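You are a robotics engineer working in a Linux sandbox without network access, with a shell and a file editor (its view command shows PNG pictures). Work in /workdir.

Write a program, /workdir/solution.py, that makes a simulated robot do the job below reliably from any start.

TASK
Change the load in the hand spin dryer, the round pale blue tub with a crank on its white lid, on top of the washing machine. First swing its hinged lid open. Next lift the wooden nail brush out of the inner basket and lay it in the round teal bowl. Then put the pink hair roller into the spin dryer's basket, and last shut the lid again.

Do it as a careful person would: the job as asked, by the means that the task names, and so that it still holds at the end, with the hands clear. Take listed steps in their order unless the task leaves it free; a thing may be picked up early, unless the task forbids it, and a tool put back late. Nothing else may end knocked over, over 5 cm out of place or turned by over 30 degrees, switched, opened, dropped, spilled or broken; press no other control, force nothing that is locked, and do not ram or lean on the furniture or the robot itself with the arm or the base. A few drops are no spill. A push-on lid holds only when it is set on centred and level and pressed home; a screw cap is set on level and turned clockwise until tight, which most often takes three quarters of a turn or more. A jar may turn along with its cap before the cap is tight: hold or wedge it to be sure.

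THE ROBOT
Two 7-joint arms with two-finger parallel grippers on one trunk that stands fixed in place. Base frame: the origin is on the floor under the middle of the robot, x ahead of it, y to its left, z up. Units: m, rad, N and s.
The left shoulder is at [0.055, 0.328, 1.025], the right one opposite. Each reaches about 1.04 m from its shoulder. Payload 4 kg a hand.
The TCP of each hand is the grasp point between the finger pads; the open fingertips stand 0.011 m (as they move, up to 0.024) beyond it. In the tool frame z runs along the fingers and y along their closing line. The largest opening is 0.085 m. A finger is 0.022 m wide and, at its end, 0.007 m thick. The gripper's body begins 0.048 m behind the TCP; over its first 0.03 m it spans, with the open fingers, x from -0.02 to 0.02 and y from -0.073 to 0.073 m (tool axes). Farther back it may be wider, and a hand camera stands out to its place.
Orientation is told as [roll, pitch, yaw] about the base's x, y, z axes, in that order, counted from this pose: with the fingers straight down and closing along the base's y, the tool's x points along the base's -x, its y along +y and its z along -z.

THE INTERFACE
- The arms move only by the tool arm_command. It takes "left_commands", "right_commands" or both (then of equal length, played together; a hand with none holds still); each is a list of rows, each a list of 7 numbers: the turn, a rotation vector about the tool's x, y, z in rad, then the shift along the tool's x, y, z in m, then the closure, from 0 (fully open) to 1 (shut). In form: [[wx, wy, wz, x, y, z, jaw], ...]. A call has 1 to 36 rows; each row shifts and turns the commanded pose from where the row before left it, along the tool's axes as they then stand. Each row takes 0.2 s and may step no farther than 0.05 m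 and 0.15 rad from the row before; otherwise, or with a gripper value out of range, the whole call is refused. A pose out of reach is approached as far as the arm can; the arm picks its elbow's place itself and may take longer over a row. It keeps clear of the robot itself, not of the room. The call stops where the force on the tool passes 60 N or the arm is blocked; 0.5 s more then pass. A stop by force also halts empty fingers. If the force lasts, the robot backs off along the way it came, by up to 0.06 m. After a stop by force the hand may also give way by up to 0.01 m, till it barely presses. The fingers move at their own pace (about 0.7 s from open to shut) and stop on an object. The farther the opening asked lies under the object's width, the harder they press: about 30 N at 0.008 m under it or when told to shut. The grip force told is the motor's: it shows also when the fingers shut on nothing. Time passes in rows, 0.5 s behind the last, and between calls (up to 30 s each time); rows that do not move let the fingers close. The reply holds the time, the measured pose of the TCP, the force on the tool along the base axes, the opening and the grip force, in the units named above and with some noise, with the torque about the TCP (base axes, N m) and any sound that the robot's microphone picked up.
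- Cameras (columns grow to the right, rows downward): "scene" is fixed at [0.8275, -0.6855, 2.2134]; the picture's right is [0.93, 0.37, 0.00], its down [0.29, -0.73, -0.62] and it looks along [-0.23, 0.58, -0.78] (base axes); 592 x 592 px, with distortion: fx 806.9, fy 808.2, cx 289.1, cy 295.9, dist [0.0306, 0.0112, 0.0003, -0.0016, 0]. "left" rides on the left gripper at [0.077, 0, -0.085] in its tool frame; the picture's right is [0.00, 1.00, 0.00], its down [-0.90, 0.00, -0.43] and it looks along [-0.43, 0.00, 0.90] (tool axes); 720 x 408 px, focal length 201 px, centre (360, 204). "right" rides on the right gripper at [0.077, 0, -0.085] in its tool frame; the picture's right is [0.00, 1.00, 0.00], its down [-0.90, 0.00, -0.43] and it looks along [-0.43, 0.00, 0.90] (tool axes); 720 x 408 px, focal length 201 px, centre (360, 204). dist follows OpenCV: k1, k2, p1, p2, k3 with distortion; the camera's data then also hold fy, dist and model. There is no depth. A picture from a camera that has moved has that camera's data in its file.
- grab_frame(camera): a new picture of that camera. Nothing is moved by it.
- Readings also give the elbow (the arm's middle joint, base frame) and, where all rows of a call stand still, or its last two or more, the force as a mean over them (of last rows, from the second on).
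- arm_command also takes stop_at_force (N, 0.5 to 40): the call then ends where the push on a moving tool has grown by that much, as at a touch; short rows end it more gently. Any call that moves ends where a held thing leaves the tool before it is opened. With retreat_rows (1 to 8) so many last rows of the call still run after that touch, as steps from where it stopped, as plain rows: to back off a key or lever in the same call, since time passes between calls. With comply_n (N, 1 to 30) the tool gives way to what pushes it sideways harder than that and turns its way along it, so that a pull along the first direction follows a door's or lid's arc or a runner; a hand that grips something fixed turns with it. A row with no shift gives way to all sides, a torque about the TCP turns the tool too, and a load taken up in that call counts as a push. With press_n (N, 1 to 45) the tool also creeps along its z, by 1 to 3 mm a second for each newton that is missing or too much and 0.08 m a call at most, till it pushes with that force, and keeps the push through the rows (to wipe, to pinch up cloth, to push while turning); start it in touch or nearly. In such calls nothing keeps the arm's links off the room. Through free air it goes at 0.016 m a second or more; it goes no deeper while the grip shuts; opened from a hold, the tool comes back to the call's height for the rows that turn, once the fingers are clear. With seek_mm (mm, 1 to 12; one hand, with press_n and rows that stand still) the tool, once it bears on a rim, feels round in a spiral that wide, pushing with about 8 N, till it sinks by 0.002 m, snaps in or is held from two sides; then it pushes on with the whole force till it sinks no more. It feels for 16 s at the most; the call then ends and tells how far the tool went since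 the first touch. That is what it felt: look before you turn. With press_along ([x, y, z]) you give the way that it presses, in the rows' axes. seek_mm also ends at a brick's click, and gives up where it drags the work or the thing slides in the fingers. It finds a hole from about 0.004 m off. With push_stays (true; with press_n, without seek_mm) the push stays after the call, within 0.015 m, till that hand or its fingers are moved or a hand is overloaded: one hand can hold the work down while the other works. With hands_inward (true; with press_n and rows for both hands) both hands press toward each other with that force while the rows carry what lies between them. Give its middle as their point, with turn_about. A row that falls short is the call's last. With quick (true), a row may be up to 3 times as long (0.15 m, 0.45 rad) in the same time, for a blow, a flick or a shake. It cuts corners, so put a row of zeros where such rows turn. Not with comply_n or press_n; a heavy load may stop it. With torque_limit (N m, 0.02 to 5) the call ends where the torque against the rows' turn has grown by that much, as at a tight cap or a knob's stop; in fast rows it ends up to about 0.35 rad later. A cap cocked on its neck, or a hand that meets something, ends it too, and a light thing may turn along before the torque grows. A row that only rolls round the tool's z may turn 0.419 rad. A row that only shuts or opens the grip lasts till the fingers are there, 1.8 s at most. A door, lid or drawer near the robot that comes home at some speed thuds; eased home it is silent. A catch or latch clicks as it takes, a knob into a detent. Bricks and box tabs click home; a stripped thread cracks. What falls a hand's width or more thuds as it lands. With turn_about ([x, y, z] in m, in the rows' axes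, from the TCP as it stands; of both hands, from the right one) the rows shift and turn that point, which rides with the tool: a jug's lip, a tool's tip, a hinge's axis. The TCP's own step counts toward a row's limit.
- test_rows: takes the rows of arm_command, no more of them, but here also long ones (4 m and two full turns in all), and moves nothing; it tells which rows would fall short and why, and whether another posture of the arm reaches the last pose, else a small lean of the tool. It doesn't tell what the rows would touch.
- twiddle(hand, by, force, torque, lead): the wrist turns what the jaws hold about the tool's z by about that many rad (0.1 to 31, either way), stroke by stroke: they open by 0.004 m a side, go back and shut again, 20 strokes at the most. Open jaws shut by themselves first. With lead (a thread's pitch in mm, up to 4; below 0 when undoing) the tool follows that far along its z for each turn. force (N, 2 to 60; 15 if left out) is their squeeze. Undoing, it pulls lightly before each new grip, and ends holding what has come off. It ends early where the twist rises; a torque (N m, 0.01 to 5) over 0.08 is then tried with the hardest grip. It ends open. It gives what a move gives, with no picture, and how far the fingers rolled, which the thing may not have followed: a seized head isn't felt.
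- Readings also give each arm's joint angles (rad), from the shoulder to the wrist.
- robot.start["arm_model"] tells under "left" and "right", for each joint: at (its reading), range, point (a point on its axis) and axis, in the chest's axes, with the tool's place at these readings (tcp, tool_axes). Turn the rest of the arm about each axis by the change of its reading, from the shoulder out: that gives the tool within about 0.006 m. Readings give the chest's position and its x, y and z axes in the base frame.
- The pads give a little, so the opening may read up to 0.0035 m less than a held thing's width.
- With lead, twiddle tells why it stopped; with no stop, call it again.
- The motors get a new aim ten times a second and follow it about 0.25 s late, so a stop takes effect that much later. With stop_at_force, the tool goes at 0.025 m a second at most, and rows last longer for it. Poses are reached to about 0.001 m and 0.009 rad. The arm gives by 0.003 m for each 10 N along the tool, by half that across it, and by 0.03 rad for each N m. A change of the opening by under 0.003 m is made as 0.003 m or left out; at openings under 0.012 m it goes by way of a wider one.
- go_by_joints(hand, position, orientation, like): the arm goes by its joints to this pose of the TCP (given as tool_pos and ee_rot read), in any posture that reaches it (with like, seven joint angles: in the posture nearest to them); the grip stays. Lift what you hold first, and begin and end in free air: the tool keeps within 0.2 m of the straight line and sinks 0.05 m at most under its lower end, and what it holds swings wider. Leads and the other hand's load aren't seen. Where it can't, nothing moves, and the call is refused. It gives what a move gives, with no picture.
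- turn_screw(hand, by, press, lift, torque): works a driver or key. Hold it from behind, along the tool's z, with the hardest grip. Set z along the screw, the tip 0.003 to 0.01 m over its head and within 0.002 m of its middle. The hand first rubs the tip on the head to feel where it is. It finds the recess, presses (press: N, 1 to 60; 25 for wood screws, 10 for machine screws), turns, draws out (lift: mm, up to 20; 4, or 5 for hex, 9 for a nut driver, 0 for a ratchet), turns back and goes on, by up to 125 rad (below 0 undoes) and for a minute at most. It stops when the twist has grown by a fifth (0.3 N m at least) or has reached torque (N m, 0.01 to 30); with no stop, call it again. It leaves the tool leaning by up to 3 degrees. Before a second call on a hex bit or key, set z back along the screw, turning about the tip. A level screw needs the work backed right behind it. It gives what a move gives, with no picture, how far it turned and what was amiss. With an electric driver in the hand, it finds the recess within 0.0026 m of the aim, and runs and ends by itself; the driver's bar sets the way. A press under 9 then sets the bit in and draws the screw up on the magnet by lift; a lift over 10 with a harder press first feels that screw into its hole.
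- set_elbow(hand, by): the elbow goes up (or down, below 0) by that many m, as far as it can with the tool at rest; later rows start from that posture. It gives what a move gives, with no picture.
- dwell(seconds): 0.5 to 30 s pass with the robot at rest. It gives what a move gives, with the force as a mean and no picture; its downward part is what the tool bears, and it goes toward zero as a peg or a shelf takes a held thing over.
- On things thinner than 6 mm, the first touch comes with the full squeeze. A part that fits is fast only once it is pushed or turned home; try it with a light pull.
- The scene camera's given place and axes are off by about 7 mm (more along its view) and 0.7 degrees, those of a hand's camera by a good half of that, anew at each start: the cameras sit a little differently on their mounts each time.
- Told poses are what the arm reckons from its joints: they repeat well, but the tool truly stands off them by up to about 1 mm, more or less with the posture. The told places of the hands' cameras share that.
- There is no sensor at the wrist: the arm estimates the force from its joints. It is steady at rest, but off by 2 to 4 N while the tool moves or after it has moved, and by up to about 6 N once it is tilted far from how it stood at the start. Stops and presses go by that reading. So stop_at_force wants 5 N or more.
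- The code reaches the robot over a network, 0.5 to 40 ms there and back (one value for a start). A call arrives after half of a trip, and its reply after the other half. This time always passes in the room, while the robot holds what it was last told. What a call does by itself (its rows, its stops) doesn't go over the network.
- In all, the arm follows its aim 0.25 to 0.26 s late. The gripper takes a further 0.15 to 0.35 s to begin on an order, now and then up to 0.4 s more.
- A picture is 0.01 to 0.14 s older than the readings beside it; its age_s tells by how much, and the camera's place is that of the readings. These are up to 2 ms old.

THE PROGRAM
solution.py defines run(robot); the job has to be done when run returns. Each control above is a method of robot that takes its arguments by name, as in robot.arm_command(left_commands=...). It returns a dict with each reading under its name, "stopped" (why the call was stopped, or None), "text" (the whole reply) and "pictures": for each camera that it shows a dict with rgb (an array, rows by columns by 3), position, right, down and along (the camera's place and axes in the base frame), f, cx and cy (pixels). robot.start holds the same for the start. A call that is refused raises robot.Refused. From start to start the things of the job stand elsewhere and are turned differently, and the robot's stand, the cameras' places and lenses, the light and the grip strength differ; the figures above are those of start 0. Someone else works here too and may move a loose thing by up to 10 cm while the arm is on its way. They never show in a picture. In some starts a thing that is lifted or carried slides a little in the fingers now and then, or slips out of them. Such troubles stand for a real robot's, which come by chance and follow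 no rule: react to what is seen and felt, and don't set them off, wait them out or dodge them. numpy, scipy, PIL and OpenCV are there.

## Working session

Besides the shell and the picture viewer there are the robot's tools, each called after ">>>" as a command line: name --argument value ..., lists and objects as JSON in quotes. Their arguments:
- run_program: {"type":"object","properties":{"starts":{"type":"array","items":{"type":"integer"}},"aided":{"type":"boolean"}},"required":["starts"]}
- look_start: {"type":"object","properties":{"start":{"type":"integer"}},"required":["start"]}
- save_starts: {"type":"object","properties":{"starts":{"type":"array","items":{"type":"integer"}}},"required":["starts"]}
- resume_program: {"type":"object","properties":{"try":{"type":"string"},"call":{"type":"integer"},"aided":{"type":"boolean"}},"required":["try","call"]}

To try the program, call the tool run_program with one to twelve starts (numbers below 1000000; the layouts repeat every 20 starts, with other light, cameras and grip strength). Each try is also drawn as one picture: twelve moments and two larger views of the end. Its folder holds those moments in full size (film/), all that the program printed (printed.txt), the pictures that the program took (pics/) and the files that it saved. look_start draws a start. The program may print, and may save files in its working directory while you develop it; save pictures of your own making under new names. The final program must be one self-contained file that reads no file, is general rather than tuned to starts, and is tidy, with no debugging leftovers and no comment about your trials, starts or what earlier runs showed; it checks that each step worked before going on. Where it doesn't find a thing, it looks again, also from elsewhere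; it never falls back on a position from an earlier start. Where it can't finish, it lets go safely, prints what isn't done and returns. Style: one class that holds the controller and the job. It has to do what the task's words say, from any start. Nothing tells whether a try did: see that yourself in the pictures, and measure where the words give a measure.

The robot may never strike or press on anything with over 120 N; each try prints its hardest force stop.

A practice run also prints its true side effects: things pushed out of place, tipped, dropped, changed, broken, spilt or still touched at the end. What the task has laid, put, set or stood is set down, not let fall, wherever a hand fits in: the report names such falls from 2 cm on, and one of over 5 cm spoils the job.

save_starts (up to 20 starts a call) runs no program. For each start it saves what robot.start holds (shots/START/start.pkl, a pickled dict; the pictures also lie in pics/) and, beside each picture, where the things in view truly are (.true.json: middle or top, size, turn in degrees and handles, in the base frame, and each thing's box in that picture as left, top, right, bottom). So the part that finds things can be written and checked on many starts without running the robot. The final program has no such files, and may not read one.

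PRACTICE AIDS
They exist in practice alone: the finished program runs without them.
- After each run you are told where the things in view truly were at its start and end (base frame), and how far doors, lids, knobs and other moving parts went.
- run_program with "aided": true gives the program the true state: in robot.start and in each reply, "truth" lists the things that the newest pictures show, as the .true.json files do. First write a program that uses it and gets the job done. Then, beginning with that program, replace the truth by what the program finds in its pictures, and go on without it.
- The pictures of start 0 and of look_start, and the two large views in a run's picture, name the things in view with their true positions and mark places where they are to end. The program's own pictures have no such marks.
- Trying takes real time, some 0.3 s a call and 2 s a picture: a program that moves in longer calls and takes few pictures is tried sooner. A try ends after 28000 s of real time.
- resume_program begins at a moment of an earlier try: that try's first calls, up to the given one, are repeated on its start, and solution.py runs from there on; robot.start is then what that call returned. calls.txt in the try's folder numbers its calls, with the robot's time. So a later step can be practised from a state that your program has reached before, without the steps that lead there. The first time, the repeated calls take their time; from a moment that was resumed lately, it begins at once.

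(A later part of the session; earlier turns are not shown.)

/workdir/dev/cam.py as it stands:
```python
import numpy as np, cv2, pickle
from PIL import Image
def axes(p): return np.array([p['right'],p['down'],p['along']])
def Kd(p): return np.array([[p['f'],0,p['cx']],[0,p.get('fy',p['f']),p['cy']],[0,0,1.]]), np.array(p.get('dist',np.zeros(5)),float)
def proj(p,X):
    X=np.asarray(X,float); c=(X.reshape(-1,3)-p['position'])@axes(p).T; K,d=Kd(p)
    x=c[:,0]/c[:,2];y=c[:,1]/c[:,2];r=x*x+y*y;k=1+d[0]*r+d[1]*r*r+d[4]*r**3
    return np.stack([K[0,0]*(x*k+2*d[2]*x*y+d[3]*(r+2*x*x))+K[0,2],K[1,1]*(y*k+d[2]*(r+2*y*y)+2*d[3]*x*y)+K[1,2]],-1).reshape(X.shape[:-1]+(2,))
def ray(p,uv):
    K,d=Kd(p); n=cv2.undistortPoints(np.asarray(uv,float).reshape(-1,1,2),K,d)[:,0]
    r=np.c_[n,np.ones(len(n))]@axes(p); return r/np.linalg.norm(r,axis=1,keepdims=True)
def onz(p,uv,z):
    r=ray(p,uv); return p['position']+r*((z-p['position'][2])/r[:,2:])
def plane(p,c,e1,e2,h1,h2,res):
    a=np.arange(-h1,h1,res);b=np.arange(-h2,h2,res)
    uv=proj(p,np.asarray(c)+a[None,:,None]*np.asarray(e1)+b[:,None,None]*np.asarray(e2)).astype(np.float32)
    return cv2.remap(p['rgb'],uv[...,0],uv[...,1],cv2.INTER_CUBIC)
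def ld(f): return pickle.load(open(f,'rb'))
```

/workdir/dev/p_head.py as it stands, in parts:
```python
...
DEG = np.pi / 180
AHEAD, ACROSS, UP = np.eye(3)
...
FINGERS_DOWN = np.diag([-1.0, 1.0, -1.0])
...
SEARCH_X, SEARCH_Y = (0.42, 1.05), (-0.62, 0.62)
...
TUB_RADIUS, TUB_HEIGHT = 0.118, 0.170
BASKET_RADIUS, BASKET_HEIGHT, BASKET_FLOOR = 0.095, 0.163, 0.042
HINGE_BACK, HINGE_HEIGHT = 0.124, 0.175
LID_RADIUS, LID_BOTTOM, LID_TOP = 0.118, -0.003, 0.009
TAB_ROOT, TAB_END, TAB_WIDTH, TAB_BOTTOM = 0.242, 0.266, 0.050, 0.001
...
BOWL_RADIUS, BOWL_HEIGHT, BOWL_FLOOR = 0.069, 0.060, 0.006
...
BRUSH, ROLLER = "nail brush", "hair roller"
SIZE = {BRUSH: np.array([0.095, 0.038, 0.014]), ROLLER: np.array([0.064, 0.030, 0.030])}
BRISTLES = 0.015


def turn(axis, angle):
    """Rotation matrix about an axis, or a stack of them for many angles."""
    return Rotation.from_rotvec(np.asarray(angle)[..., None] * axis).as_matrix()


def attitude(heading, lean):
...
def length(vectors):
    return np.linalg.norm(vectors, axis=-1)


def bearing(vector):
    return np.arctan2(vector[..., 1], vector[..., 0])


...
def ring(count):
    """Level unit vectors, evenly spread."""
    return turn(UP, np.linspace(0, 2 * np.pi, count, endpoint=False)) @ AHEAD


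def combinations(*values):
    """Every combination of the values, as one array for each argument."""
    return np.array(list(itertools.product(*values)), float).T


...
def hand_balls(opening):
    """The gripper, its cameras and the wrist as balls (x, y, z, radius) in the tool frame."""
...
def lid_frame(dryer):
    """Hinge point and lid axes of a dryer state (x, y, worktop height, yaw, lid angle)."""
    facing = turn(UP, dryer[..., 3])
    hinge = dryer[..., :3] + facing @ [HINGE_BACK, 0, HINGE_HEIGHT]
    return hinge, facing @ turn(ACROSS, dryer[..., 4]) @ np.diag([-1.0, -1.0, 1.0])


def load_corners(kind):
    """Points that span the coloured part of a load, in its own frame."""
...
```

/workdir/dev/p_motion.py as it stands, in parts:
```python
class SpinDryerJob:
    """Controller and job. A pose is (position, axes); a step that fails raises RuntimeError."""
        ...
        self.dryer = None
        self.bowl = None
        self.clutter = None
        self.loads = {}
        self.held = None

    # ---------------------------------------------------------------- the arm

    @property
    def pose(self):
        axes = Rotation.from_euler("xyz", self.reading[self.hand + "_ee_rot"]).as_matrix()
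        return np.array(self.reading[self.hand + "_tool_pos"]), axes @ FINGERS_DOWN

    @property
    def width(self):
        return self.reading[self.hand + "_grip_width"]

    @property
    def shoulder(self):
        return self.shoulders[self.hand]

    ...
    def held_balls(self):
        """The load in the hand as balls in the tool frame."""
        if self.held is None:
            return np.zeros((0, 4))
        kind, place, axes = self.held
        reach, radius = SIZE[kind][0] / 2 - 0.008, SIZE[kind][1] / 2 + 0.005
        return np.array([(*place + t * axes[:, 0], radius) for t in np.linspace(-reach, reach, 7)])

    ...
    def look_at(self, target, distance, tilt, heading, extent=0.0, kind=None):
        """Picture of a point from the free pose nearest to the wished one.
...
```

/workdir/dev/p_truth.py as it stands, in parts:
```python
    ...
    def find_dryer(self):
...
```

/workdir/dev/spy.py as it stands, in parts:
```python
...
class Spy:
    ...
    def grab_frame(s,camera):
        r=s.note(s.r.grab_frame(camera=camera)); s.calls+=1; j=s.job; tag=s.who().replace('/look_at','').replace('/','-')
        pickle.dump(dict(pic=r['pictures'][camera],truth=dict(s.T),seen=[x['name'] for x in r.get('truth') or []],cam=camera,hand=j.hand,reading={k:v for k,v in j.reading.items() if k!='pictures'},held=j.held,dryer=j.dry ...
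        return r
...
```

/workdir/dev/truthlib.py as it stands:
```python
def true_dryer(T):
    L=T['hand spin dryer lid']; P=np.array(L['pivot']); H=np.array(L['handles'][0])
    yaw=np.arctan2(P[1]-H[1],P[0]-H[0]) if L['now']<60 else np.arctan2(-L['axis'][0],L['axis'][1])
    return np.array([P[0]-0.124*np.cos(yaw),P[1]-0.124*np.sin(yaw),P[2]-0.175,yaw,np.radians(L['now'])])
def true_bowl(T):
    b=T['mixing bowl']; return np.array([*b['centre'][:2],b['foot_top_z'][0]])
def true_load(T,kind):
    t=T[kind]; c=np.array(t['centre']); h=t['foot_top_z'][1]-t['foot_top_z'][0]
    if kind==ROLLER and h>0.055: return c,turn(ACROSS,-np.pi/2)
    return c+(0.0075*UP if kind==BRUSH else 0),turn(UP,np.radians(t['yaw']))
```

View /workdir/dev/m.png

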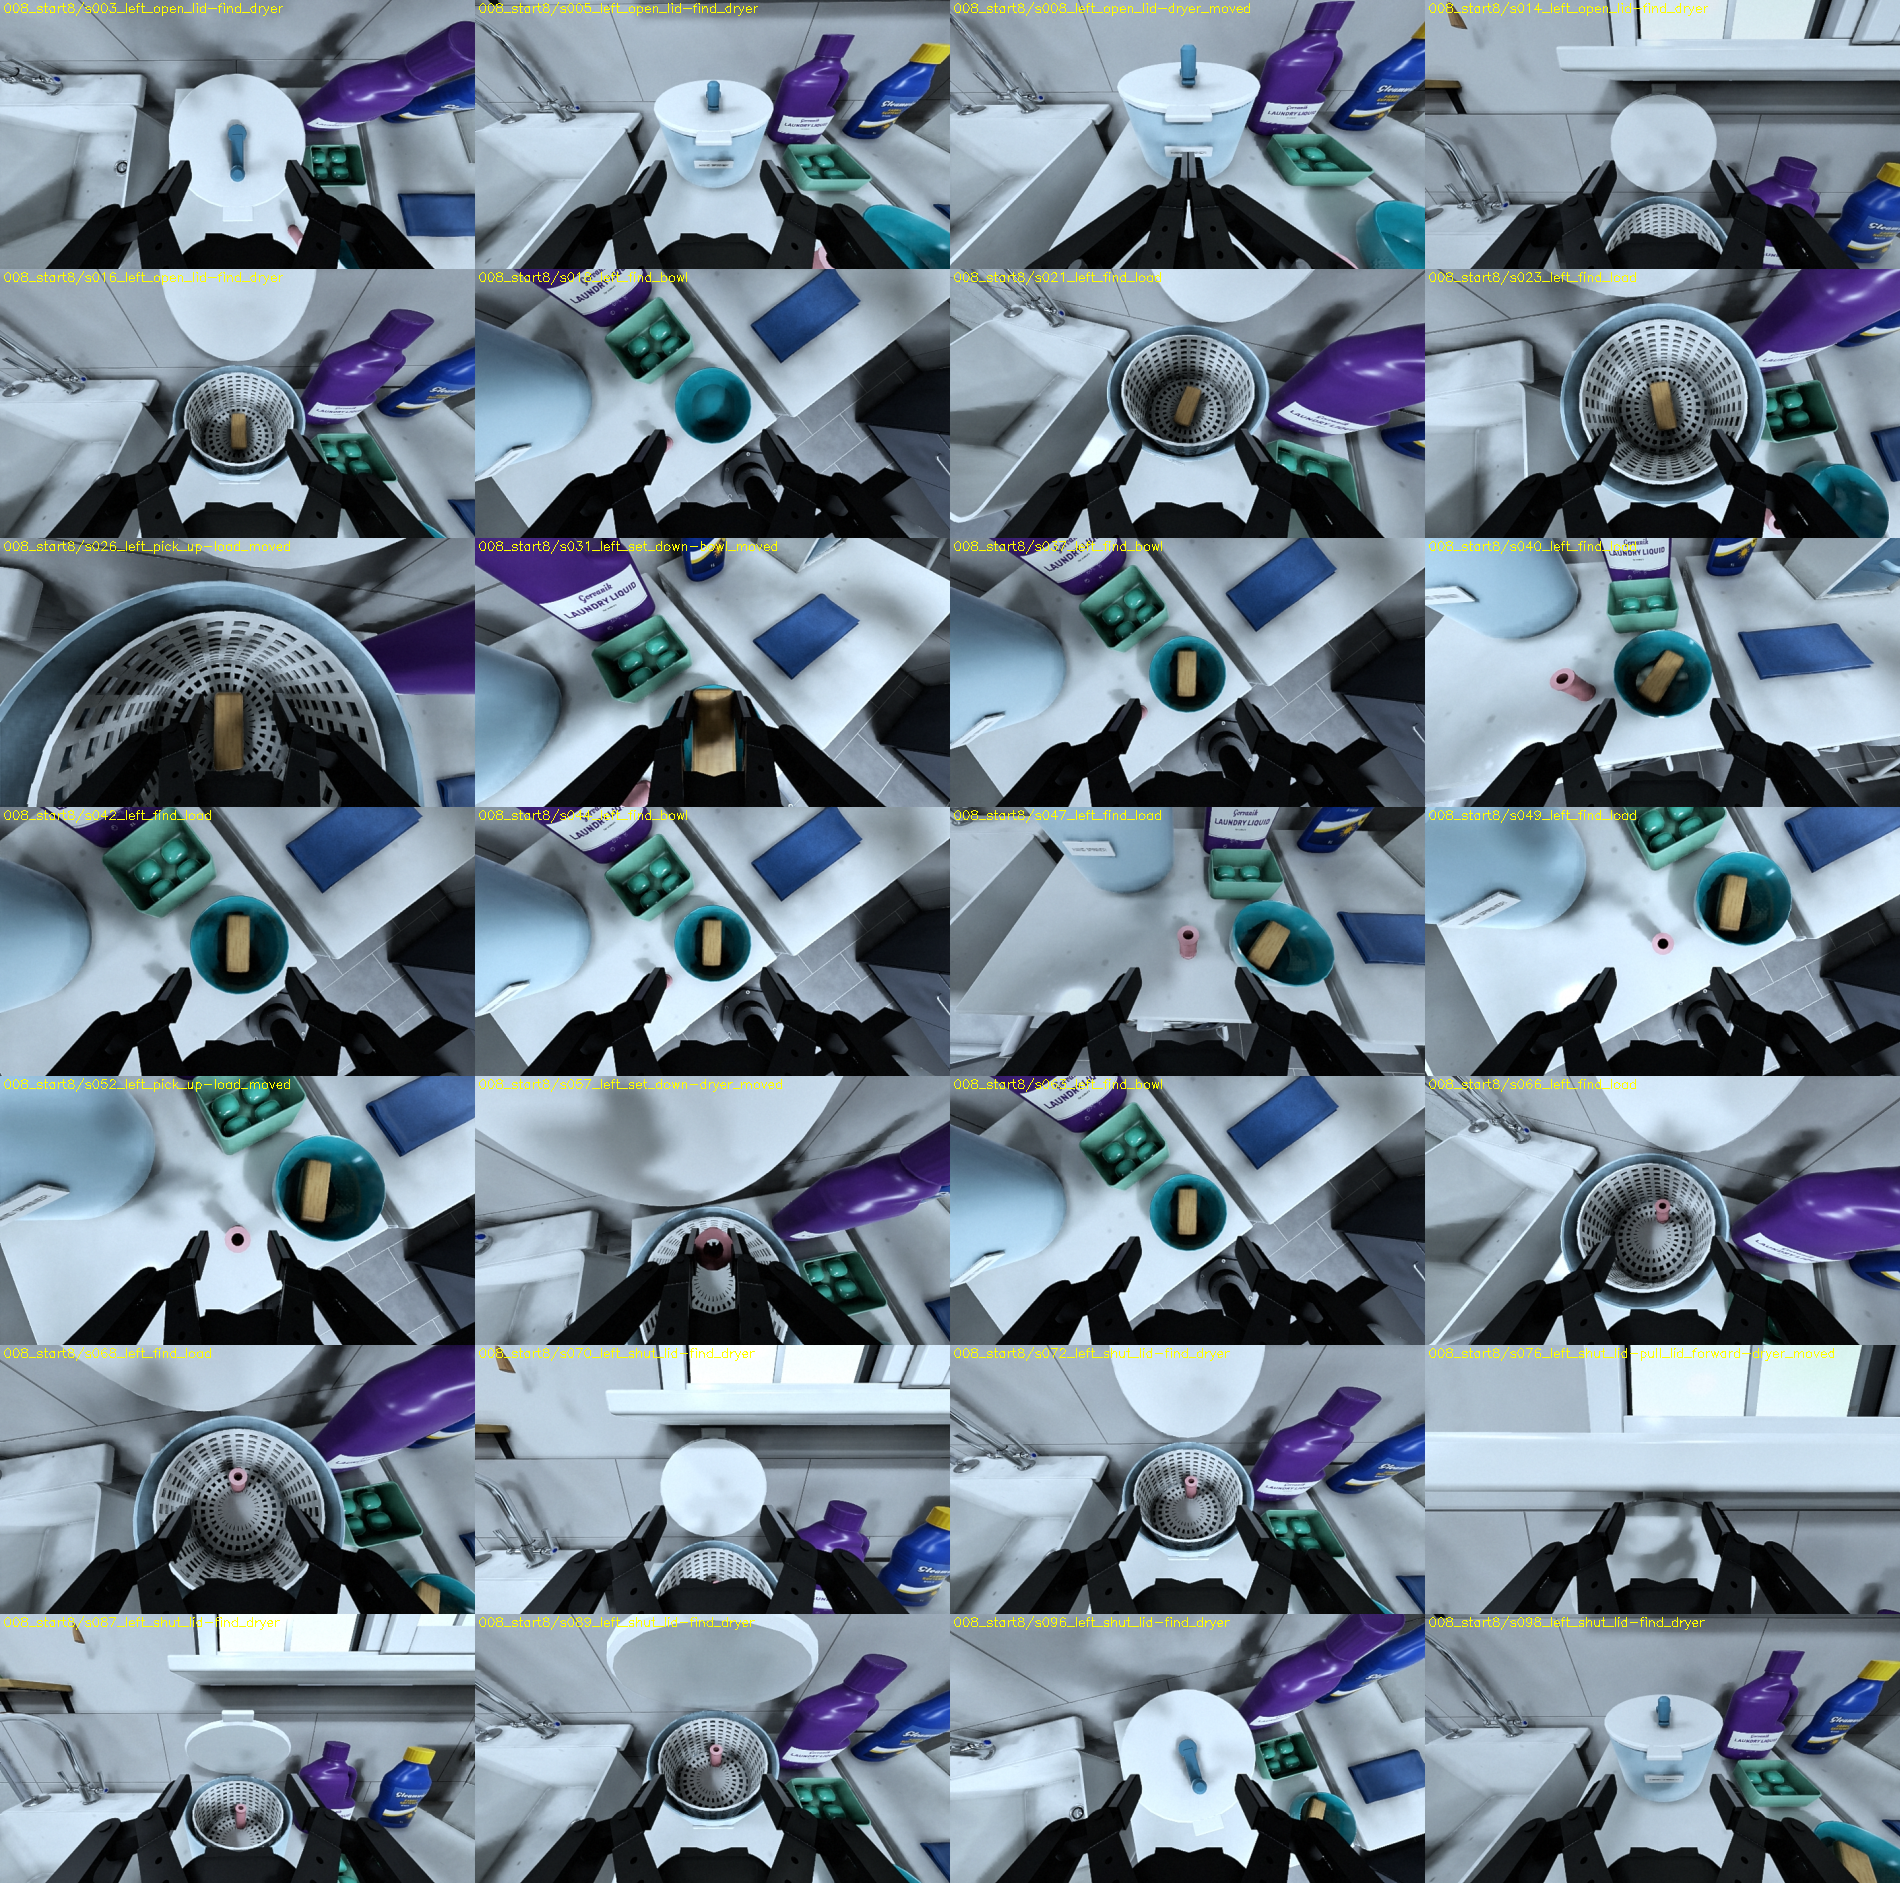

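```bash
cd /workdir; cat > dev/t3.py <<'E'
exec(open('dev/p_head.py').read()); exec(open('dev/truthlib.py').read()); exec(open('dev/cam.py').read())
import glob
def wb(rgb):
    im=cv2.GaussianBlur(rgb.astype(np.float32),(0,0),0.7)
    px=im[::3,::3].reshape(-1,3); px=px[(px.max(1)<248)&(px.min(1)>0.6*px.max(1))]
    px=px[px.sum(1)>np.percentile(px.sum(1),60)]
    w=np.median(px/px.mean(1,keepdims=True),0)
    return cv2.cvtColor(im/w/255,cv2.COLOR_RGB2HSV),w
def stat(hsv,p,X):
    uv=proj(p,X).round().astype(int); ok=(uv>=0).all(1)&(uv<hsv.shape[1::-1]).all(1); v=hsv[uv[ok,1],uv[ok,0]]
    if not len(v): return '-'
    h=(v[:,0]+90)%360-90
    return '%4d%4d s%.2f %.2f v%.2f|'%(*np.percentile(h,[20,80]),*np.percentile(v[:,1],[20,80]),np.median(v[:,2]))
rs=np.random.RandomState(0)
print('tub, bowl, captub, brush, roller, table')
for cam in ('hand','scene'):
  for s in range(10):
    fs=sorted(glob.glob(f'runs/008_start{s}/s*.pkl'))
    L=[f for f in fs if 'find_load' in f and 'scene' not in f]
    g=lambda f: (ld(f)['pic'],ld(f)['truth'])
    st=(ld(f'shots/{s}/start.pkl')['pictures']['scene'],ld(fs[5])['truth'])
    o=''
    p,T=g(fs[1]) if cam=='hand' else st; hsv,w=wb(p['rgb']); d=true_dryer(T); a=bearing(p['position']-d[:3])+rs.uniform(-1,1,200)
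    o+=stat(hsv,p,d[:3]+0.115*turn(UP,a)@AHEAD+np.outer(rs.uniform(.02,.13,200),UP))
    tb=stat(hsv,p,d[:3]+0.17*turn(UP,np.pi+rs.uniform(-0.6,1.5,200))@AHEAD)
    p,T=g(fs[5]) if cam=='hand' else st; hsv,_=wb(p['rgb'])
    o+=stat(hsv,p,true_bowl(T)+0.06*UP+ring(200)*0.058*np.sqrt(rs.rand(200,1)))
    o+=stat(hsv,p,T['laundry capsule tub']['centre']+rs.uniform(-1,1,(200,3))*[.045,.06,.02])
    p,T=g(L[1]) if cam=='hand' else g([f for f in fs if 'scene' in f][-1]); hsv,_=wb(p['rgb']); c,R=true_load(T,BRUSH)
    o+=stat(hsv,p,c+(rs.uniform(-1,1,(200,3))*[.035,.01,.005])@R.T)
    p,T=g(L[-3]) if cam=='hand' else st; hsv,_=wb(p['rgb']); c,R=true_load(T,ROLLER)
    o+=stat(hsv,p,c+0.032*UP+0.0105*ring(40)) if cam=='hand' else stat(hsv,p,c+rs.uniform(-1,1,(200,3))*[.005,.005,.015])
    print(s,o,tb)
E
python3 dev/t3.py
```

```text
tub, bowl, captub, brush, roller, table
0  197 207 s0.09 0.19 v0.55| 185 187 s0.72 0.97 v0.33| 144 158 s0.47 0.76 v0.26|  32  33 s0.57 0.61 v0.42| -14 -13 s0.31 0.35 v0.68|   -6 243 s0.03 0.15 v0.63|
1  160 182 s0.06 0.11 v0.67| 178 180 s0.70 0.90 v0.25| 142 155 s0.43 0.65 v0.30|  25  26 s0.50 0.54 v0.44| -21 -18 s0.24 0.30 v0.79|   47 201 s0.01 0.11 v0.71|
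2  182 194 s0.10 0.18 v0.52| 179 182 s0.83 0.96 v0.20| 135 156 s0.50 0.79 v0.13|  24  26 s0.50 0.58 v0.32| -16  -4 s0.12 0.50 v0.76|   75 166 s0.02 0.13 v0.57|
3  159 187 s0.06 0.10 v0.47| 170 172 s0.61 0.89 v0.49| 133 154 s0.25 0.63 v0.31|  29  33 s0.46 0.49 v0.58| -16 -12 s0.20 0.32 v0.63|   15 217 s0.04 0.11 v0.58|
4  187 192 s0.09 0.17 v0.62| 185 187 s0.80 0.95 v0.30| 151 163 s0.41 0.72 v0.29|  28  29 s0.55 0.60 v0.42| -18 -16 s0.29 0.30 v0.70|   -9 166 s0.01 0.09 v0.62|
5  188 193 s0.11 0.17 v0.46| 180 181 s0.76 0.91 v0.30| 148 156 s0.42 0.66 v0.27|  24  25 s0.51 0.54 v0.38| -19 -16 s0.28 0.40 v0.66|   68 204 s0.00 0.02 v0.55|
6  197 201 s0.07 0.15 v0.71| 183 185 s0.81 0.97 v0.23| 154 161 s0.42 0.72 v0.22|  30  32 s0.57 0.63 v0.41| -11  -9 s0.18 0.35 v0.80|   20 221 s0.01 0.03 v0.69|
7  165 184 s0.06 0.16 v0.50| 175 179 s0.76 0.91 v0.32| 154 160 s0.47 0.71 v0.21|  26  27 s0.51 0.54 v0.38| -21 -17 s0.15 0.26 v0.91|   69 183 s0.01 0.02 v0.54|
8  197 200 s0.09 0.16 v0.81| 186 188 s0.82 0.96 v0.31| 157 165 s0.43 0.70 v0.28|  33  34 s0.49 0.53 v0.53| -10  -7 s0.21 0.25 v0.93|  169 225 s0.00 0.04 v0.82|
9  189 194 s0.08 0.16 v0.63| 177 179 s0.58 0.95 v0.36| 156 162 s0.32 0.66 v0.36|  32  33 s0.42 0.44 v0.76| -22 -20 s0.15 0.18 v0.94|    9 240 s0.01 0.04 v0.70|
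0  137 176 s0.08 0.15 v0.27| 182 184 s0.66 0.95 v0.28| 140 155 s0.37 0.78 v0.19|  32  34 s0.44 0.50 v0.57| -12 -10 s0.43 0.46 v0.26|  143 234 s0.02 0.05 v0.70|
1  143 186 s0.08 0.13 v0.52| 179 181 s0.67 0.95 v0.31| 142 157 s0.33 0.71 v0.42|  29  31 s0.43 0.49 v0.73| -13 -12 s0.47 0.50 v0.38|   57 203 s0.01 0.05 v0.82|
2  181 194 s0.09 0.14 v0.52| 178 180 s0.85 0.94 v0.19| 140 220 s0.04 0.74 v0.18|  23  25 s0.48 0.51 v0.46| -14  -7 s0.26 0.35 v0.56|  192 222 s0.03 0.05 v0.78|
3  166 178 s0.09 0.15 v0.31| 176 177 s0.73 0.90 v0.48| 146 159 s0.46 0.63 v0.29|  39  45 s0.36 0.47 v0.73|  -4   0 s0.36 0.45 v0.47|    3  51 s0.02 0.08 v0.63|
4  193 199 s0.11 0.20 v0.53| 187 188 s0.64 0.88 v0.22| 151 165 s0.47 0.70 v0.21|  31  32 s0.47 0.48 v0.60| -15 -12 s0.24 0.31 v0.66|  -16 229 s0.01 0.02 v0.78|
5  194 200 s0.16 0.21 v0.33| 185 186 s0.80 0.97 v0.25| 152 161 s0.49 0.84 v0.16|  29  30 s0.51 0.54 v0.65| -13  -8 s0.33 0.50 v0.22|   58 210 s0.00 0.01 v0.60|
6  176 196 s0.01 0.13 v0.63| 179 181 s0.84 1.00 v0.17| 150 158 s0.32 0.78 v0.21|  29  31 s0.52 0.60 v0.59| -16  14 s0.04 0.22 v0.73|  148 226 s0.01 0.02 v0.77|
7  192 200 s0.20 0.23 v0.24| 184 189 s0.73 0.89 v0.19| 156 168 s0.52 0.74 v0.10|  31  33 s0.48 0.50 v0.55| -12  -9 s0.27 0.40 v0.50|  161 228 s0.01 0.03 v0.42|
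8   84 201 s0.01 0.24 v0.71| 177 180 s0.82 0.98 v0.23| 150 159 s0.46 0.71 v0.26|  29  31 s0.41 0.43 v0.68| -15 -12 s0.25 0.38 v0.39|  -71 205 s0.01 0.03 v0.83|
9  191 200 s0.18 0.24 v0.57| 180 182 s0.81 0.96 v0.39| 158 165 s0.49 0.66 v0.35|  34  39 s0.37 0.45 v0.81| -14  -9 s0.25 0.37 v0.67|   33 235 s0.01 0.02 v0.76|
```

```bash
cd /workdir; cat > dev/p_vhelp.py <<'E'
def project(view, points):
    """Pixels at which points show; far outside the picture for those behind the camera."""
    local = (points - view["eye"]) @ view["axes"].T
    x, y = np.moveaxis(np.clip(local[..., :2] / np.maximum(local[..., 2:], 1e-4), -9, 9), -1, 0)
    k1, k2, p1, p2, k3 = view["dist"]
    r2 = x * x + y * y
    gain = 1 + np.polyval([k3, k2, k1, 0], np.minimum(r2, 1))
    flat = np.stack([x * gain + 2 * p1 * x * y + p2 * (r2 + 2 * x * x),
                     y * gain + 2 * p2 * x * y + p1 * (r2 + 2 * y * y)], -1)
    return flat * view["lens"].diagonal()[:2] + view["lens"][:2, 2]


def on_level(view, pixel, height):
    """Where the line of sight through a pixel meets a level plane."""
    x, y = cv2.undistortPoints(np.float64([[pixel]]), view["lens"], view["dist"]).ravel()
    ray = np.array([x, y, 1]) @ view["axes"]
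    return view["eye"] + ray * (height - view["eye"][2]) / min(ray[2], -1e-3)


def sample(image, pixels):
    """Values of an image at a table of pixels; zero outside."""
    return cv2.remap(np.asarray(image, np.float32), np.float32(pixels), None, cv2.INTER_LINEAR)


def colour_mask(view, name):
    (low, high), (weak, strong), dark = COLOURS[name]
    hue, saturation, value = np.moveaxis(view["hsv"], -1, 0)
    return (((hue - low) % 360 < high - low) & (saturation > weak) & (saturation <= strong)
            & (value > dark))


def colour_patches(view, kind):
    """Pixels of each patch of a load's colour."""
    mask = cv2.morphologyEx(np.uint8(colour_mask(view, kind)), cv2.MORPH_OPEN, np.ones((3, 3)))
    count, labels = cv2.connectedComponents(cv2.dilate(mask, np.ones((3, 3))))
    patches = []
    for label in range(1, count):
        rows, columns = np.nonzero((labels == label) & (mask > 0))
        _, saturation, value = view["hsv"][rows, columns].T
        vivid = saturation * value > 0.4 * np.median(saturation * value)
        if vivid.sum() > 25 and np.percentile(saturation, 80) > COLOURS[kind][1][0] + 0.04:
            patches.append(np.column_stack([columns, rows])[vivid])
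    return patches


def worktop_grid(height, pitch):
    return combinations(np.arange(*SEARCH_X, pitch), np.arange(*SEARCH_Y, pitch), [height]).T


def colour_contrast(view, name, inside, outside):
    """For each row: how much more of the inside points than of the outside ones have a colour."""
    mask = cv2.GaussianBlur(np.float32(colour_mask(view, name)), (0, 0), 0.8)
    inner, outer = project(view, inside), project(view, outside)
    shown = sample(view["clear"], inner) * sample(view["clear"], outer)
    return np.mean(shown * (sample(mask, inner) - sample(mask, outer)), 1)


def tub_likeness(view, feet):
    """How well a pale blue band, as wide and tall as the tub's wall, shows over each foot point."""
    angles, heights = np.linspace(-1, 1, 9), np.linspace(0.02, 0.14, 5)
    pairs = [(a, 0.115, 0.140, a, 0.090, 0.184) for a in angles]
    pairs += [(a, 0.112, 0.020, a, 0.135, 0.000) for a in angles]
    pairs += [(1.0 * side, 0.114, h, 1.45 * side, 0.135, h) for h in heights for side in (-1, 1)]
    facing = turn(UP, bearing(view["eye"] - feet)).transpose(0, 2, 1)
    inside, outside = [feet[:, None] + np.column_stack([r * np.cos(a), r * np.sin(a), h]) @ facing
                       for a, r, h in np.reshape(np.transpose(pairs), (2, 3, -1))]
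    return colour_contrast(view, "tub", inside, outside)


def bowl_likeness(view, feet, band):
    """How well teal ends at the rim of a bowl on each foot point, give or take a band."""
    middles = feet[:, None] + BOWL_HEIGHT * UP
    return colour_contrast(view, "bowl", middles + (BOWL_RADIUS - band) * ring(36),
                           middles + (BOWL_RADIUS + band) * ring(36))


def dryer_edges(states, eye):
    """Points and directions of the dryer's edges for each state, and which of them face the eye."""
    edges = []
    for face, rim, tab in ((UP, LID_TOP, LID_TOP), (-UP, LID_BOTTOM, TAB_BOTTOM)):
        edges += [(HINGE_BACK * AHEAD + LID_RADIUS * side + rim * UP, side, face) for side in ring(48)[3:-2]]
        edges += [((TAB_END, y, tab), AHEAD, face) for y in np.linspace(-0.4, 0.4, 7) * TAB_WIDTH]
        edges += [((x, y * TAB_WIDTH / 2, tab), y * ACROSS, face) for y in (-1, 1)
                  for x in np.linspace(TAB_ROOT + 0.004, TAB_END - 0.003, 5)]
    hinge, lid = lid_frame(states)
    points, sides, faces = np.array(edges).transpose(1, 0, 2)[:, None] @ lid.transpose(0, 2, 1)
    points = points + hinge[:, None]
    shown = (np.sum((eye - points) * sides, -1) > 0) | (np.sum((eye - points) * faces, -1) > 0)
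    rims = states[:, None, :3] + np.vstack([TUB_RADIUS * ring(36) + TUB_HEIGHT * UP,
                                            BASKET_RADIUS * ring(36) + BASKET_HEIGHT * UP])
    round_rims = np.broadcast_to(np.cross(UP, np.vstack([ring(36)] * 2)), rims.shape)
    uncovered = np.broadcast_to(states[:, 4:] > 25 * DEG, rims.shape[:2])
    return (np.hstack([points, rims]), np.hstack([np.cross(sides, faces), round_rims]),
            np.hstack([shown, uncovered]))


def dryer_likeness(views, states, blur):
    """Mean sharpness of the pictures across the dryer's edges, for each state."""
    total = 0
    for view in views:
        image = view["blurred"][blur]
        points, directions, shown = dryer_edges(states, view["eye"])
        pixels = project(view, points)
        along = project(view, points + 0.001 * directions) - pixels
        along *= blur / (length(along)[..., None] + 1e-9)
        across, lengthwise = [length(sample(image, pixels + step) - sample(image, pixels - step))
                              for step in (along[..., ::-1] * [1, -1], along)]
        edge = np.maximum(across - lengthwise, 0)
        edge = np.where(sample(view["clear"], pixels) > 0.99, edge / (edge + 0.06), 0.25)
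        total = total + np.sum(edge * shown, 1) / shown.sum(1)
    return total / len(views)


def maximise(score, start, spread, rounds=10):
    """Cross-entropy search for the best-scoring state about a start; gives state and score."""
    random = np.random.default_rng(0)
    best, spread = np.array(start, float), np.array(spread, float)
    for _ in range(rounds):
        trials = np.vstack([best, best + spread * random.standard_normal((120, len(best)))])
        scores = score(trials)
        order = np.argsort(-scores)
        best, spread = trials[order[0]], 0.4 * spread + 0.6 * trials[order[:12]].std(0)
    return best, scores.max()


def fit_load(kind, views, patches, guess):
    """Pose of a load whose outline matches its patch in every view, and the misfit in pixels."""
    directions = ring(16)[:, :2].T
    corners = load_corners(kind)
    seen = np.concatenate([(patch @ directions).max(0) for patch in patches])
    rests = [np.eye(3), turn(AHEAD if kind == BRUSH else -ACROSS, np.pi / 2)]

    def axes_of(state, rest):
        return turn(np.array([*state[4:], 0]), 1.0) @ turn(UP, state[3]) @ rest

    def misfit(state, rest):
        points = state[:3] + corners @ axes_of(state, rest).T
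        drawn = np.concatenate([(project(view, points) @ directions).max(0) for view in views])
        return np.concatenate([drawn - seen, 10 * state[4:]])

    fits = [(least_squares(misfit, [*guess, yaw, 0, 0], args=(rest,), loss="soft_l1", max_nfev=25,
                           x_scale=[0.01] * 3 + [0.3] * 3), rest)
            for rest in rests for yaw in np.arange(3) * np.pi / 3]
    fit, rest = min(fits, key=lambda pair: pair[0].cost)
    return (fit.x[:3], axes_of(fit.x, rest)), np.mean(abs(fit.fun))


E
cat > dev/p_vision.py <<'E'
    # ----------------------------------------------------------------- seeing

    def develop(self, picture, camera):
        """A picture with its colour cast taken out and the hand's own parts marked as not clear."""
        image = np.float32(picture["rgb"]) / 255
        greys = cv2.blur(image, (3, 3))[::3, ::3].reshape(-1, 3)
        greys = greys[(greys.max(1) < 0.97) & (greys.min(1) > 0.6 * greys.max(1))]
        greys = greys[greys.sum(1) >= np.percentile(greys.sum(1), 60)]
        white = np.median(greys / greys.mean(1, keepdims=True), 0)
        image = np.minimum(image / white, 1 / white.max())
        view = {
            "eye": np.array(picture["position"]),
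            "axes": np.array([picture["right"], picture["down"], picture["along"]]),
            "lens": np.array([[picture["f"], 0, picture["cx"]],
                              [0, picture.get("fy", picture["f"]), picture["cy"]], [0, 0, 1]]),
            "dist": np.array(picture.get("dist", np.zeros(5)), float),
            "blurred": {blur: cv2.GaussianBlur(image, (0, 0), blur) for blur in (FINE, COARSE)},
            "clear": np.ones(image.shape[:2], np.float32),
        }
        view["hsv"] = cv2.cvtColor(view["blurred"][FINE], cv2.COLOR_RGB2HSV)
        if camera in self.shoulders:
            place, axes = self.pose_of(camera)
            balls = np.vstack([hand_balls(self.reading[camera + "_grip_width"]), self.held_balls()])
            for ball in balls[(balls[:, 2] > -0.095) & (balls[:, 0] < 0.06)]:
                rim = place + axes @ ball[:3] + (ball[3] + 0.005) * ring(12) @ view["axes"]
                cv2.fillConvexPoly(view["clear"], np.int32(project(view, rim)), 0)
        return view

    def snap(self, camera=None):
        camera = camera or self.hand
        return self.develop(self.robot.grab_frame(camera=camera)["pictures"][camera], camera)

    def searching_views(self):
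        """Pictures of the worktop from ever new places."""
        yield self.snap("scene")
        for x, y in itertools.product((0.62, 0.80), (0.1, 0.35, -0.15)):
            spot = np.array([x, y * np.sign(self.shoulder[1]), self.worktop])
            yield self.look_at(spot, 0.42, 15 * DEG, bearing(spot - self.shoulder))

    def spot_dryer(self, views):
        """Rough state of the dryer, or None."""
        feet = worktop_grid(self.worktop, 0.012)
        scores = sum(tub_likeness(view, feet) for view in views)
        turned = (0, 0) if self.dryer is None else self.dryer[3:]
        return np.array([*feet[np.argmax(scores)], *turned]) if scores.max() > 0.25 else None

    def spot_bowl(self, views):
        """Rough foot point of the bowl, or None."""
        feet = worktop_grid(self.worktop, 0.01)
        scores = sum(bowl_likeness(view, feet, 0.012) for view in views)
        return feet[np.argmax(scores)] if scores.max() > 0.45 else None

    def fit_dryer(self, views):
        """State of the dryer that best fits close pictures of it, and how well it does."""
        def likeness(blur):
            return lambda states: dryer_likeness(views, states, blur)

        fits = []
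        for guess in (self.dryer, self.spot_dryer(views)):
            if guess is None:
                continue
            state, _ = maximise(likeness(COARSE), guess, [0.008, 0.008, 0.005, 0, 0], 5)
            for index, values in ((4, np.arange(0, 101, 1.0)), (3, np.arange(-45, 46, 1.0))) * 2:
                trials = np.tile(state, (len(values), 1))
                trials[:, index] = values * DEG
                state = trials[np.argmax(likeness(COARSE)(trials) + likeness(FINE)(trials))]
            fits.append(maximise(likeness(FINE), state, [0.002, 0.002, 0.003, 0.015, 0.015], 12))
        return max(fits, key=lambda fit: fit[1])

E
python3 - <<'E'
s=open('dev/p_head.py').read()
s=s.replace('''BRISTLES = 0.015
''','''BRISTLES = 0.015

# Range of hue (degrees), range of saturation and least brightness; two blurs (pixels).
COLOURS = {"tub": ((145, 220), (0.055, 0.38), 0.12), "bowl": ((166, 205), (0.42, 1.0), 0.04),
           "clutter": ((100, 300), (0.30, 1.0), 0.06),
           BRUSH: ((14, 52), (0.25, 1.0), 0.10), ROLLER: ((315, 368), (0.10, 1.0), 0.13)}
FINE, COARSE = 0.8, 2.2
''')
open('dev/p_head.py','w').write(s)
s=open('dev/p_motion.py').read()
a=s.index("    @property\n    def pose(self):"); b=s.index("    @property\n    def width")
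s=s[:a]+'''    def pose_of(self, hand):
        axes = Rotation.from_euler("xyz", self.reading[hand + "_ee_rot"]).as_matrix()
        return np.array(self.reading[hand + "_tool_pos"]), axes @ FINGERS_DOWN

    @property
    def pose(self):
        return self.pose_of(self.hand)

'''+s[b:]
open('dev/p_motion.py','w').write(s)
E
cat > dev/off.py <<'E'
import pickle,glob,time,sys
from PIL import Image
exec(''.join(open(f'dev/{n}.py').read() for n in 'p_head p_vhelp p_motion p_vision p_job truthlib'.split()))
np.set_printoptions(precision=3,suppress=True,linewidth=200)
def ld(f): return pickle.load(open(f,'rb'))
class FR:
    def __init__(s,st): s.start=st
def jobof(run): return SpinDryerJob(FR(ld(run+'/start.pk')))
def viewof(j,f):
    d=ld(f); j.reading=d['reading']; j.hand=d['hand']; j.held=d['held']; return j.develop(d['pic'],d['cam']),d['truth']
SC=np.array([1e3,1e3,1e3,57.3,57.3])
E
cat > dev/t4.py <<'E'
exec(open('dev/off.py').read())
for s in range(10):
    run_=f'runs/008_start{s}'; j=jobof(run_); fs=sorted(glob.glob(run_+'/s*find_dryer.pkl'))
    T=ld(fs[0])['truth']; t=time.time()
    vs=[j.develop(p,n) for n,p in j.robot.start['pictures'].items()]
    d=j.spot_dryer(vs); b=j.spot_bowl(vs)
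    print(s,'rough',((d-true_dryer(T))*SC)[:2].round(),np.array([tub_likeness(v,d[None,:3])[0] for v in vs]).round(2),((b-true_bowl(T))*1e3)[:2].round(),np.array([bowl_likeness(v,b[None],.012)[0] for v in vs]).round(2),round(time.time()-t,1))
    j.dryer=d; o=''
    for i in (0,2,6,8):
        (a,T),(b,_)=viewof(j,fs[i]),viewof(j,fs[i+1]); t=time.time()
        j.dryer[4]=[0,0,93,0,93,0,50,0,0][i]*DEG
        st,sc=j.fit_dryer([a,b]); j.dryer=st.copy()
        o+='  '+' '.join('%4.1f'%x for x in (st-true_dryer(T))*SC)+' (%.2f) |'%sc
    print(o,round(time.time()-t,1))
E
python3 dev/t4.py
```

```text
0 rough [-0. 11.] [0.67 0.39 0.88] [-4.  9.] [0.99 0.43 0.44] 0.3
   1.3  0.5  5.2  0.2  0.1 (0.57) |   4.9  3.6 -0.1 -0.4 -3.9 (0.46) |   1.7  0.6  1.0 -0.2  0.2 (0.47) |   3.4  2.4  3.7  1.0 -0.4 (0.57) | 0.6
1 rough [-7. 25.] [0.97 0.23 0.21] [-6.  4.] [0.88 0.42 0.78] 0.3
   1.8  1.9  4.5 -0.4 -0.4 (0.54) |   4.2  4.1  3.8 -0.4 -2.4 (0.48) |  -3.0  2.9  5.9 -0.1  0.4 (0.48) |   1.1  2.6  4.3 -0.6 -0.1 (0.48) | 0.7
2 rough [ 2. -2.] [0.9  0.02 0.  ] [-4.  2.] [0.85 0.46 0.54] 0.3
   2.5 -1.8  8.0  0.2 -0.6 (0.52) |   2.0 -2.8  5.0  0.5 -2.6 (0.49) |   3.7 -3.0  6.1  0.1 -0.9 (0.51) |   3.6 -1.9  7.8  0.3 -0.7 (0.52) | 0.7
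3 rough [-1. -9.] [0.74 0.18 0.35] [ -7. -12.] [1.   0.3  0.11] 0.3
   0.1 -2.8 -0.9 -0.1  0.2 (0.60) |   2.9 -0.8 -2.6 -0.0 -2.7 (0.52) |   2.4 -0.8 -1.4  0.3 -1.0 (0.46) |  -1.3 -2.0 -0.1  0.1  0.1 (0.60) | 0.7
4 rough [14.  9.] [0.91 0.33 0.46] [ 2. -3.] [0.99 0.36 0.45] 0.3
   1.9 -3.2  3.4 -0.0 -0.5 (0.49) |  -5.6 -3.6  5.9  0.3 -0.5 (0.51) |  -5.0 -3.5  8.9 -0.4 -2.4 (0.47) |   2.4 -2.3  4.8  0.8 -0.6 (0.48) | 0.7
5 rough [-6.  0.] [0.98 0.35 0.25] [-4. -7.] [0.99 0.44 0.52] 0.3
  -1.0  7.4  6.2  1.1 -1.3 (0.41) |  -10.3  0.1  5.5  0.7 -0.3 (0.46) |  -7.0  2.9  4.9 -0.0 -0.0 (0.41) |  -2.6 -0.9  4.2 -2.1 -1.0 (0.40) | 0.7
6 rough [23.  5.] [0.72 0.07 0.21] [21. -3.] [0.88 0.08 0.17] 0.3
  -0.1  5.0  5.9  0.2 -1.9 (0.56) |   5.1  4.2  3.6  0.5 -4.8 (0.50) |   4.4  5.1  5.0 -1.0 -1.4 (0.48) |   2.0  4.5  2.8 -0.0 -0.2 (0.53) | 0.7
7 rough [5. 0.] [0.96 0.43 0.82] [ 0. -2.] [0.72 0.61 0.61] 0.3
  -0.1  5.9 -4.7  1.2  0.0 (0.56) |   0.3  5.2 -3.1  0.6 -2.1 (0.51) |  -1.1  4.1 -7.5  0.8  0.6 (0.47) |  -1.4  7.3 -2.9  1.6 -0.6 (0.56) | 0.6
8 rough [ 9. -8.] [0.58 0.   0.36] [  9. -12.] [0.97 0.01 0.3 ] 0.3
  -2.5 -1.9 -1.7 -1.0 -0.9 (0.50) |  -2.6  2.4 -3.0 -0.5 -1.4 (0.52) |   0.8 -0.2 -1.9 -0.3 -0.8 (0.46) |  -1.2 -0.7 -3.4 -0.2  0.3 (0.50) | 0.6
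9 rough [ -3. -15.] [0.99 0.28 0.34] [ -6. -17.] [0.98 0.23 0.05] 0.3
  -0.7 -1.1 -3.1  0.3  0.0 (0.62) |  -0.5 -4.6 -2.6  1.0 -2.4 (0.51) |  -6.1 -1.3  2.3 -0.4 -1.9 (0.50) |  -2.7 -1.5  0.8  0.1 -1.8 (0.62) | 0.6
```

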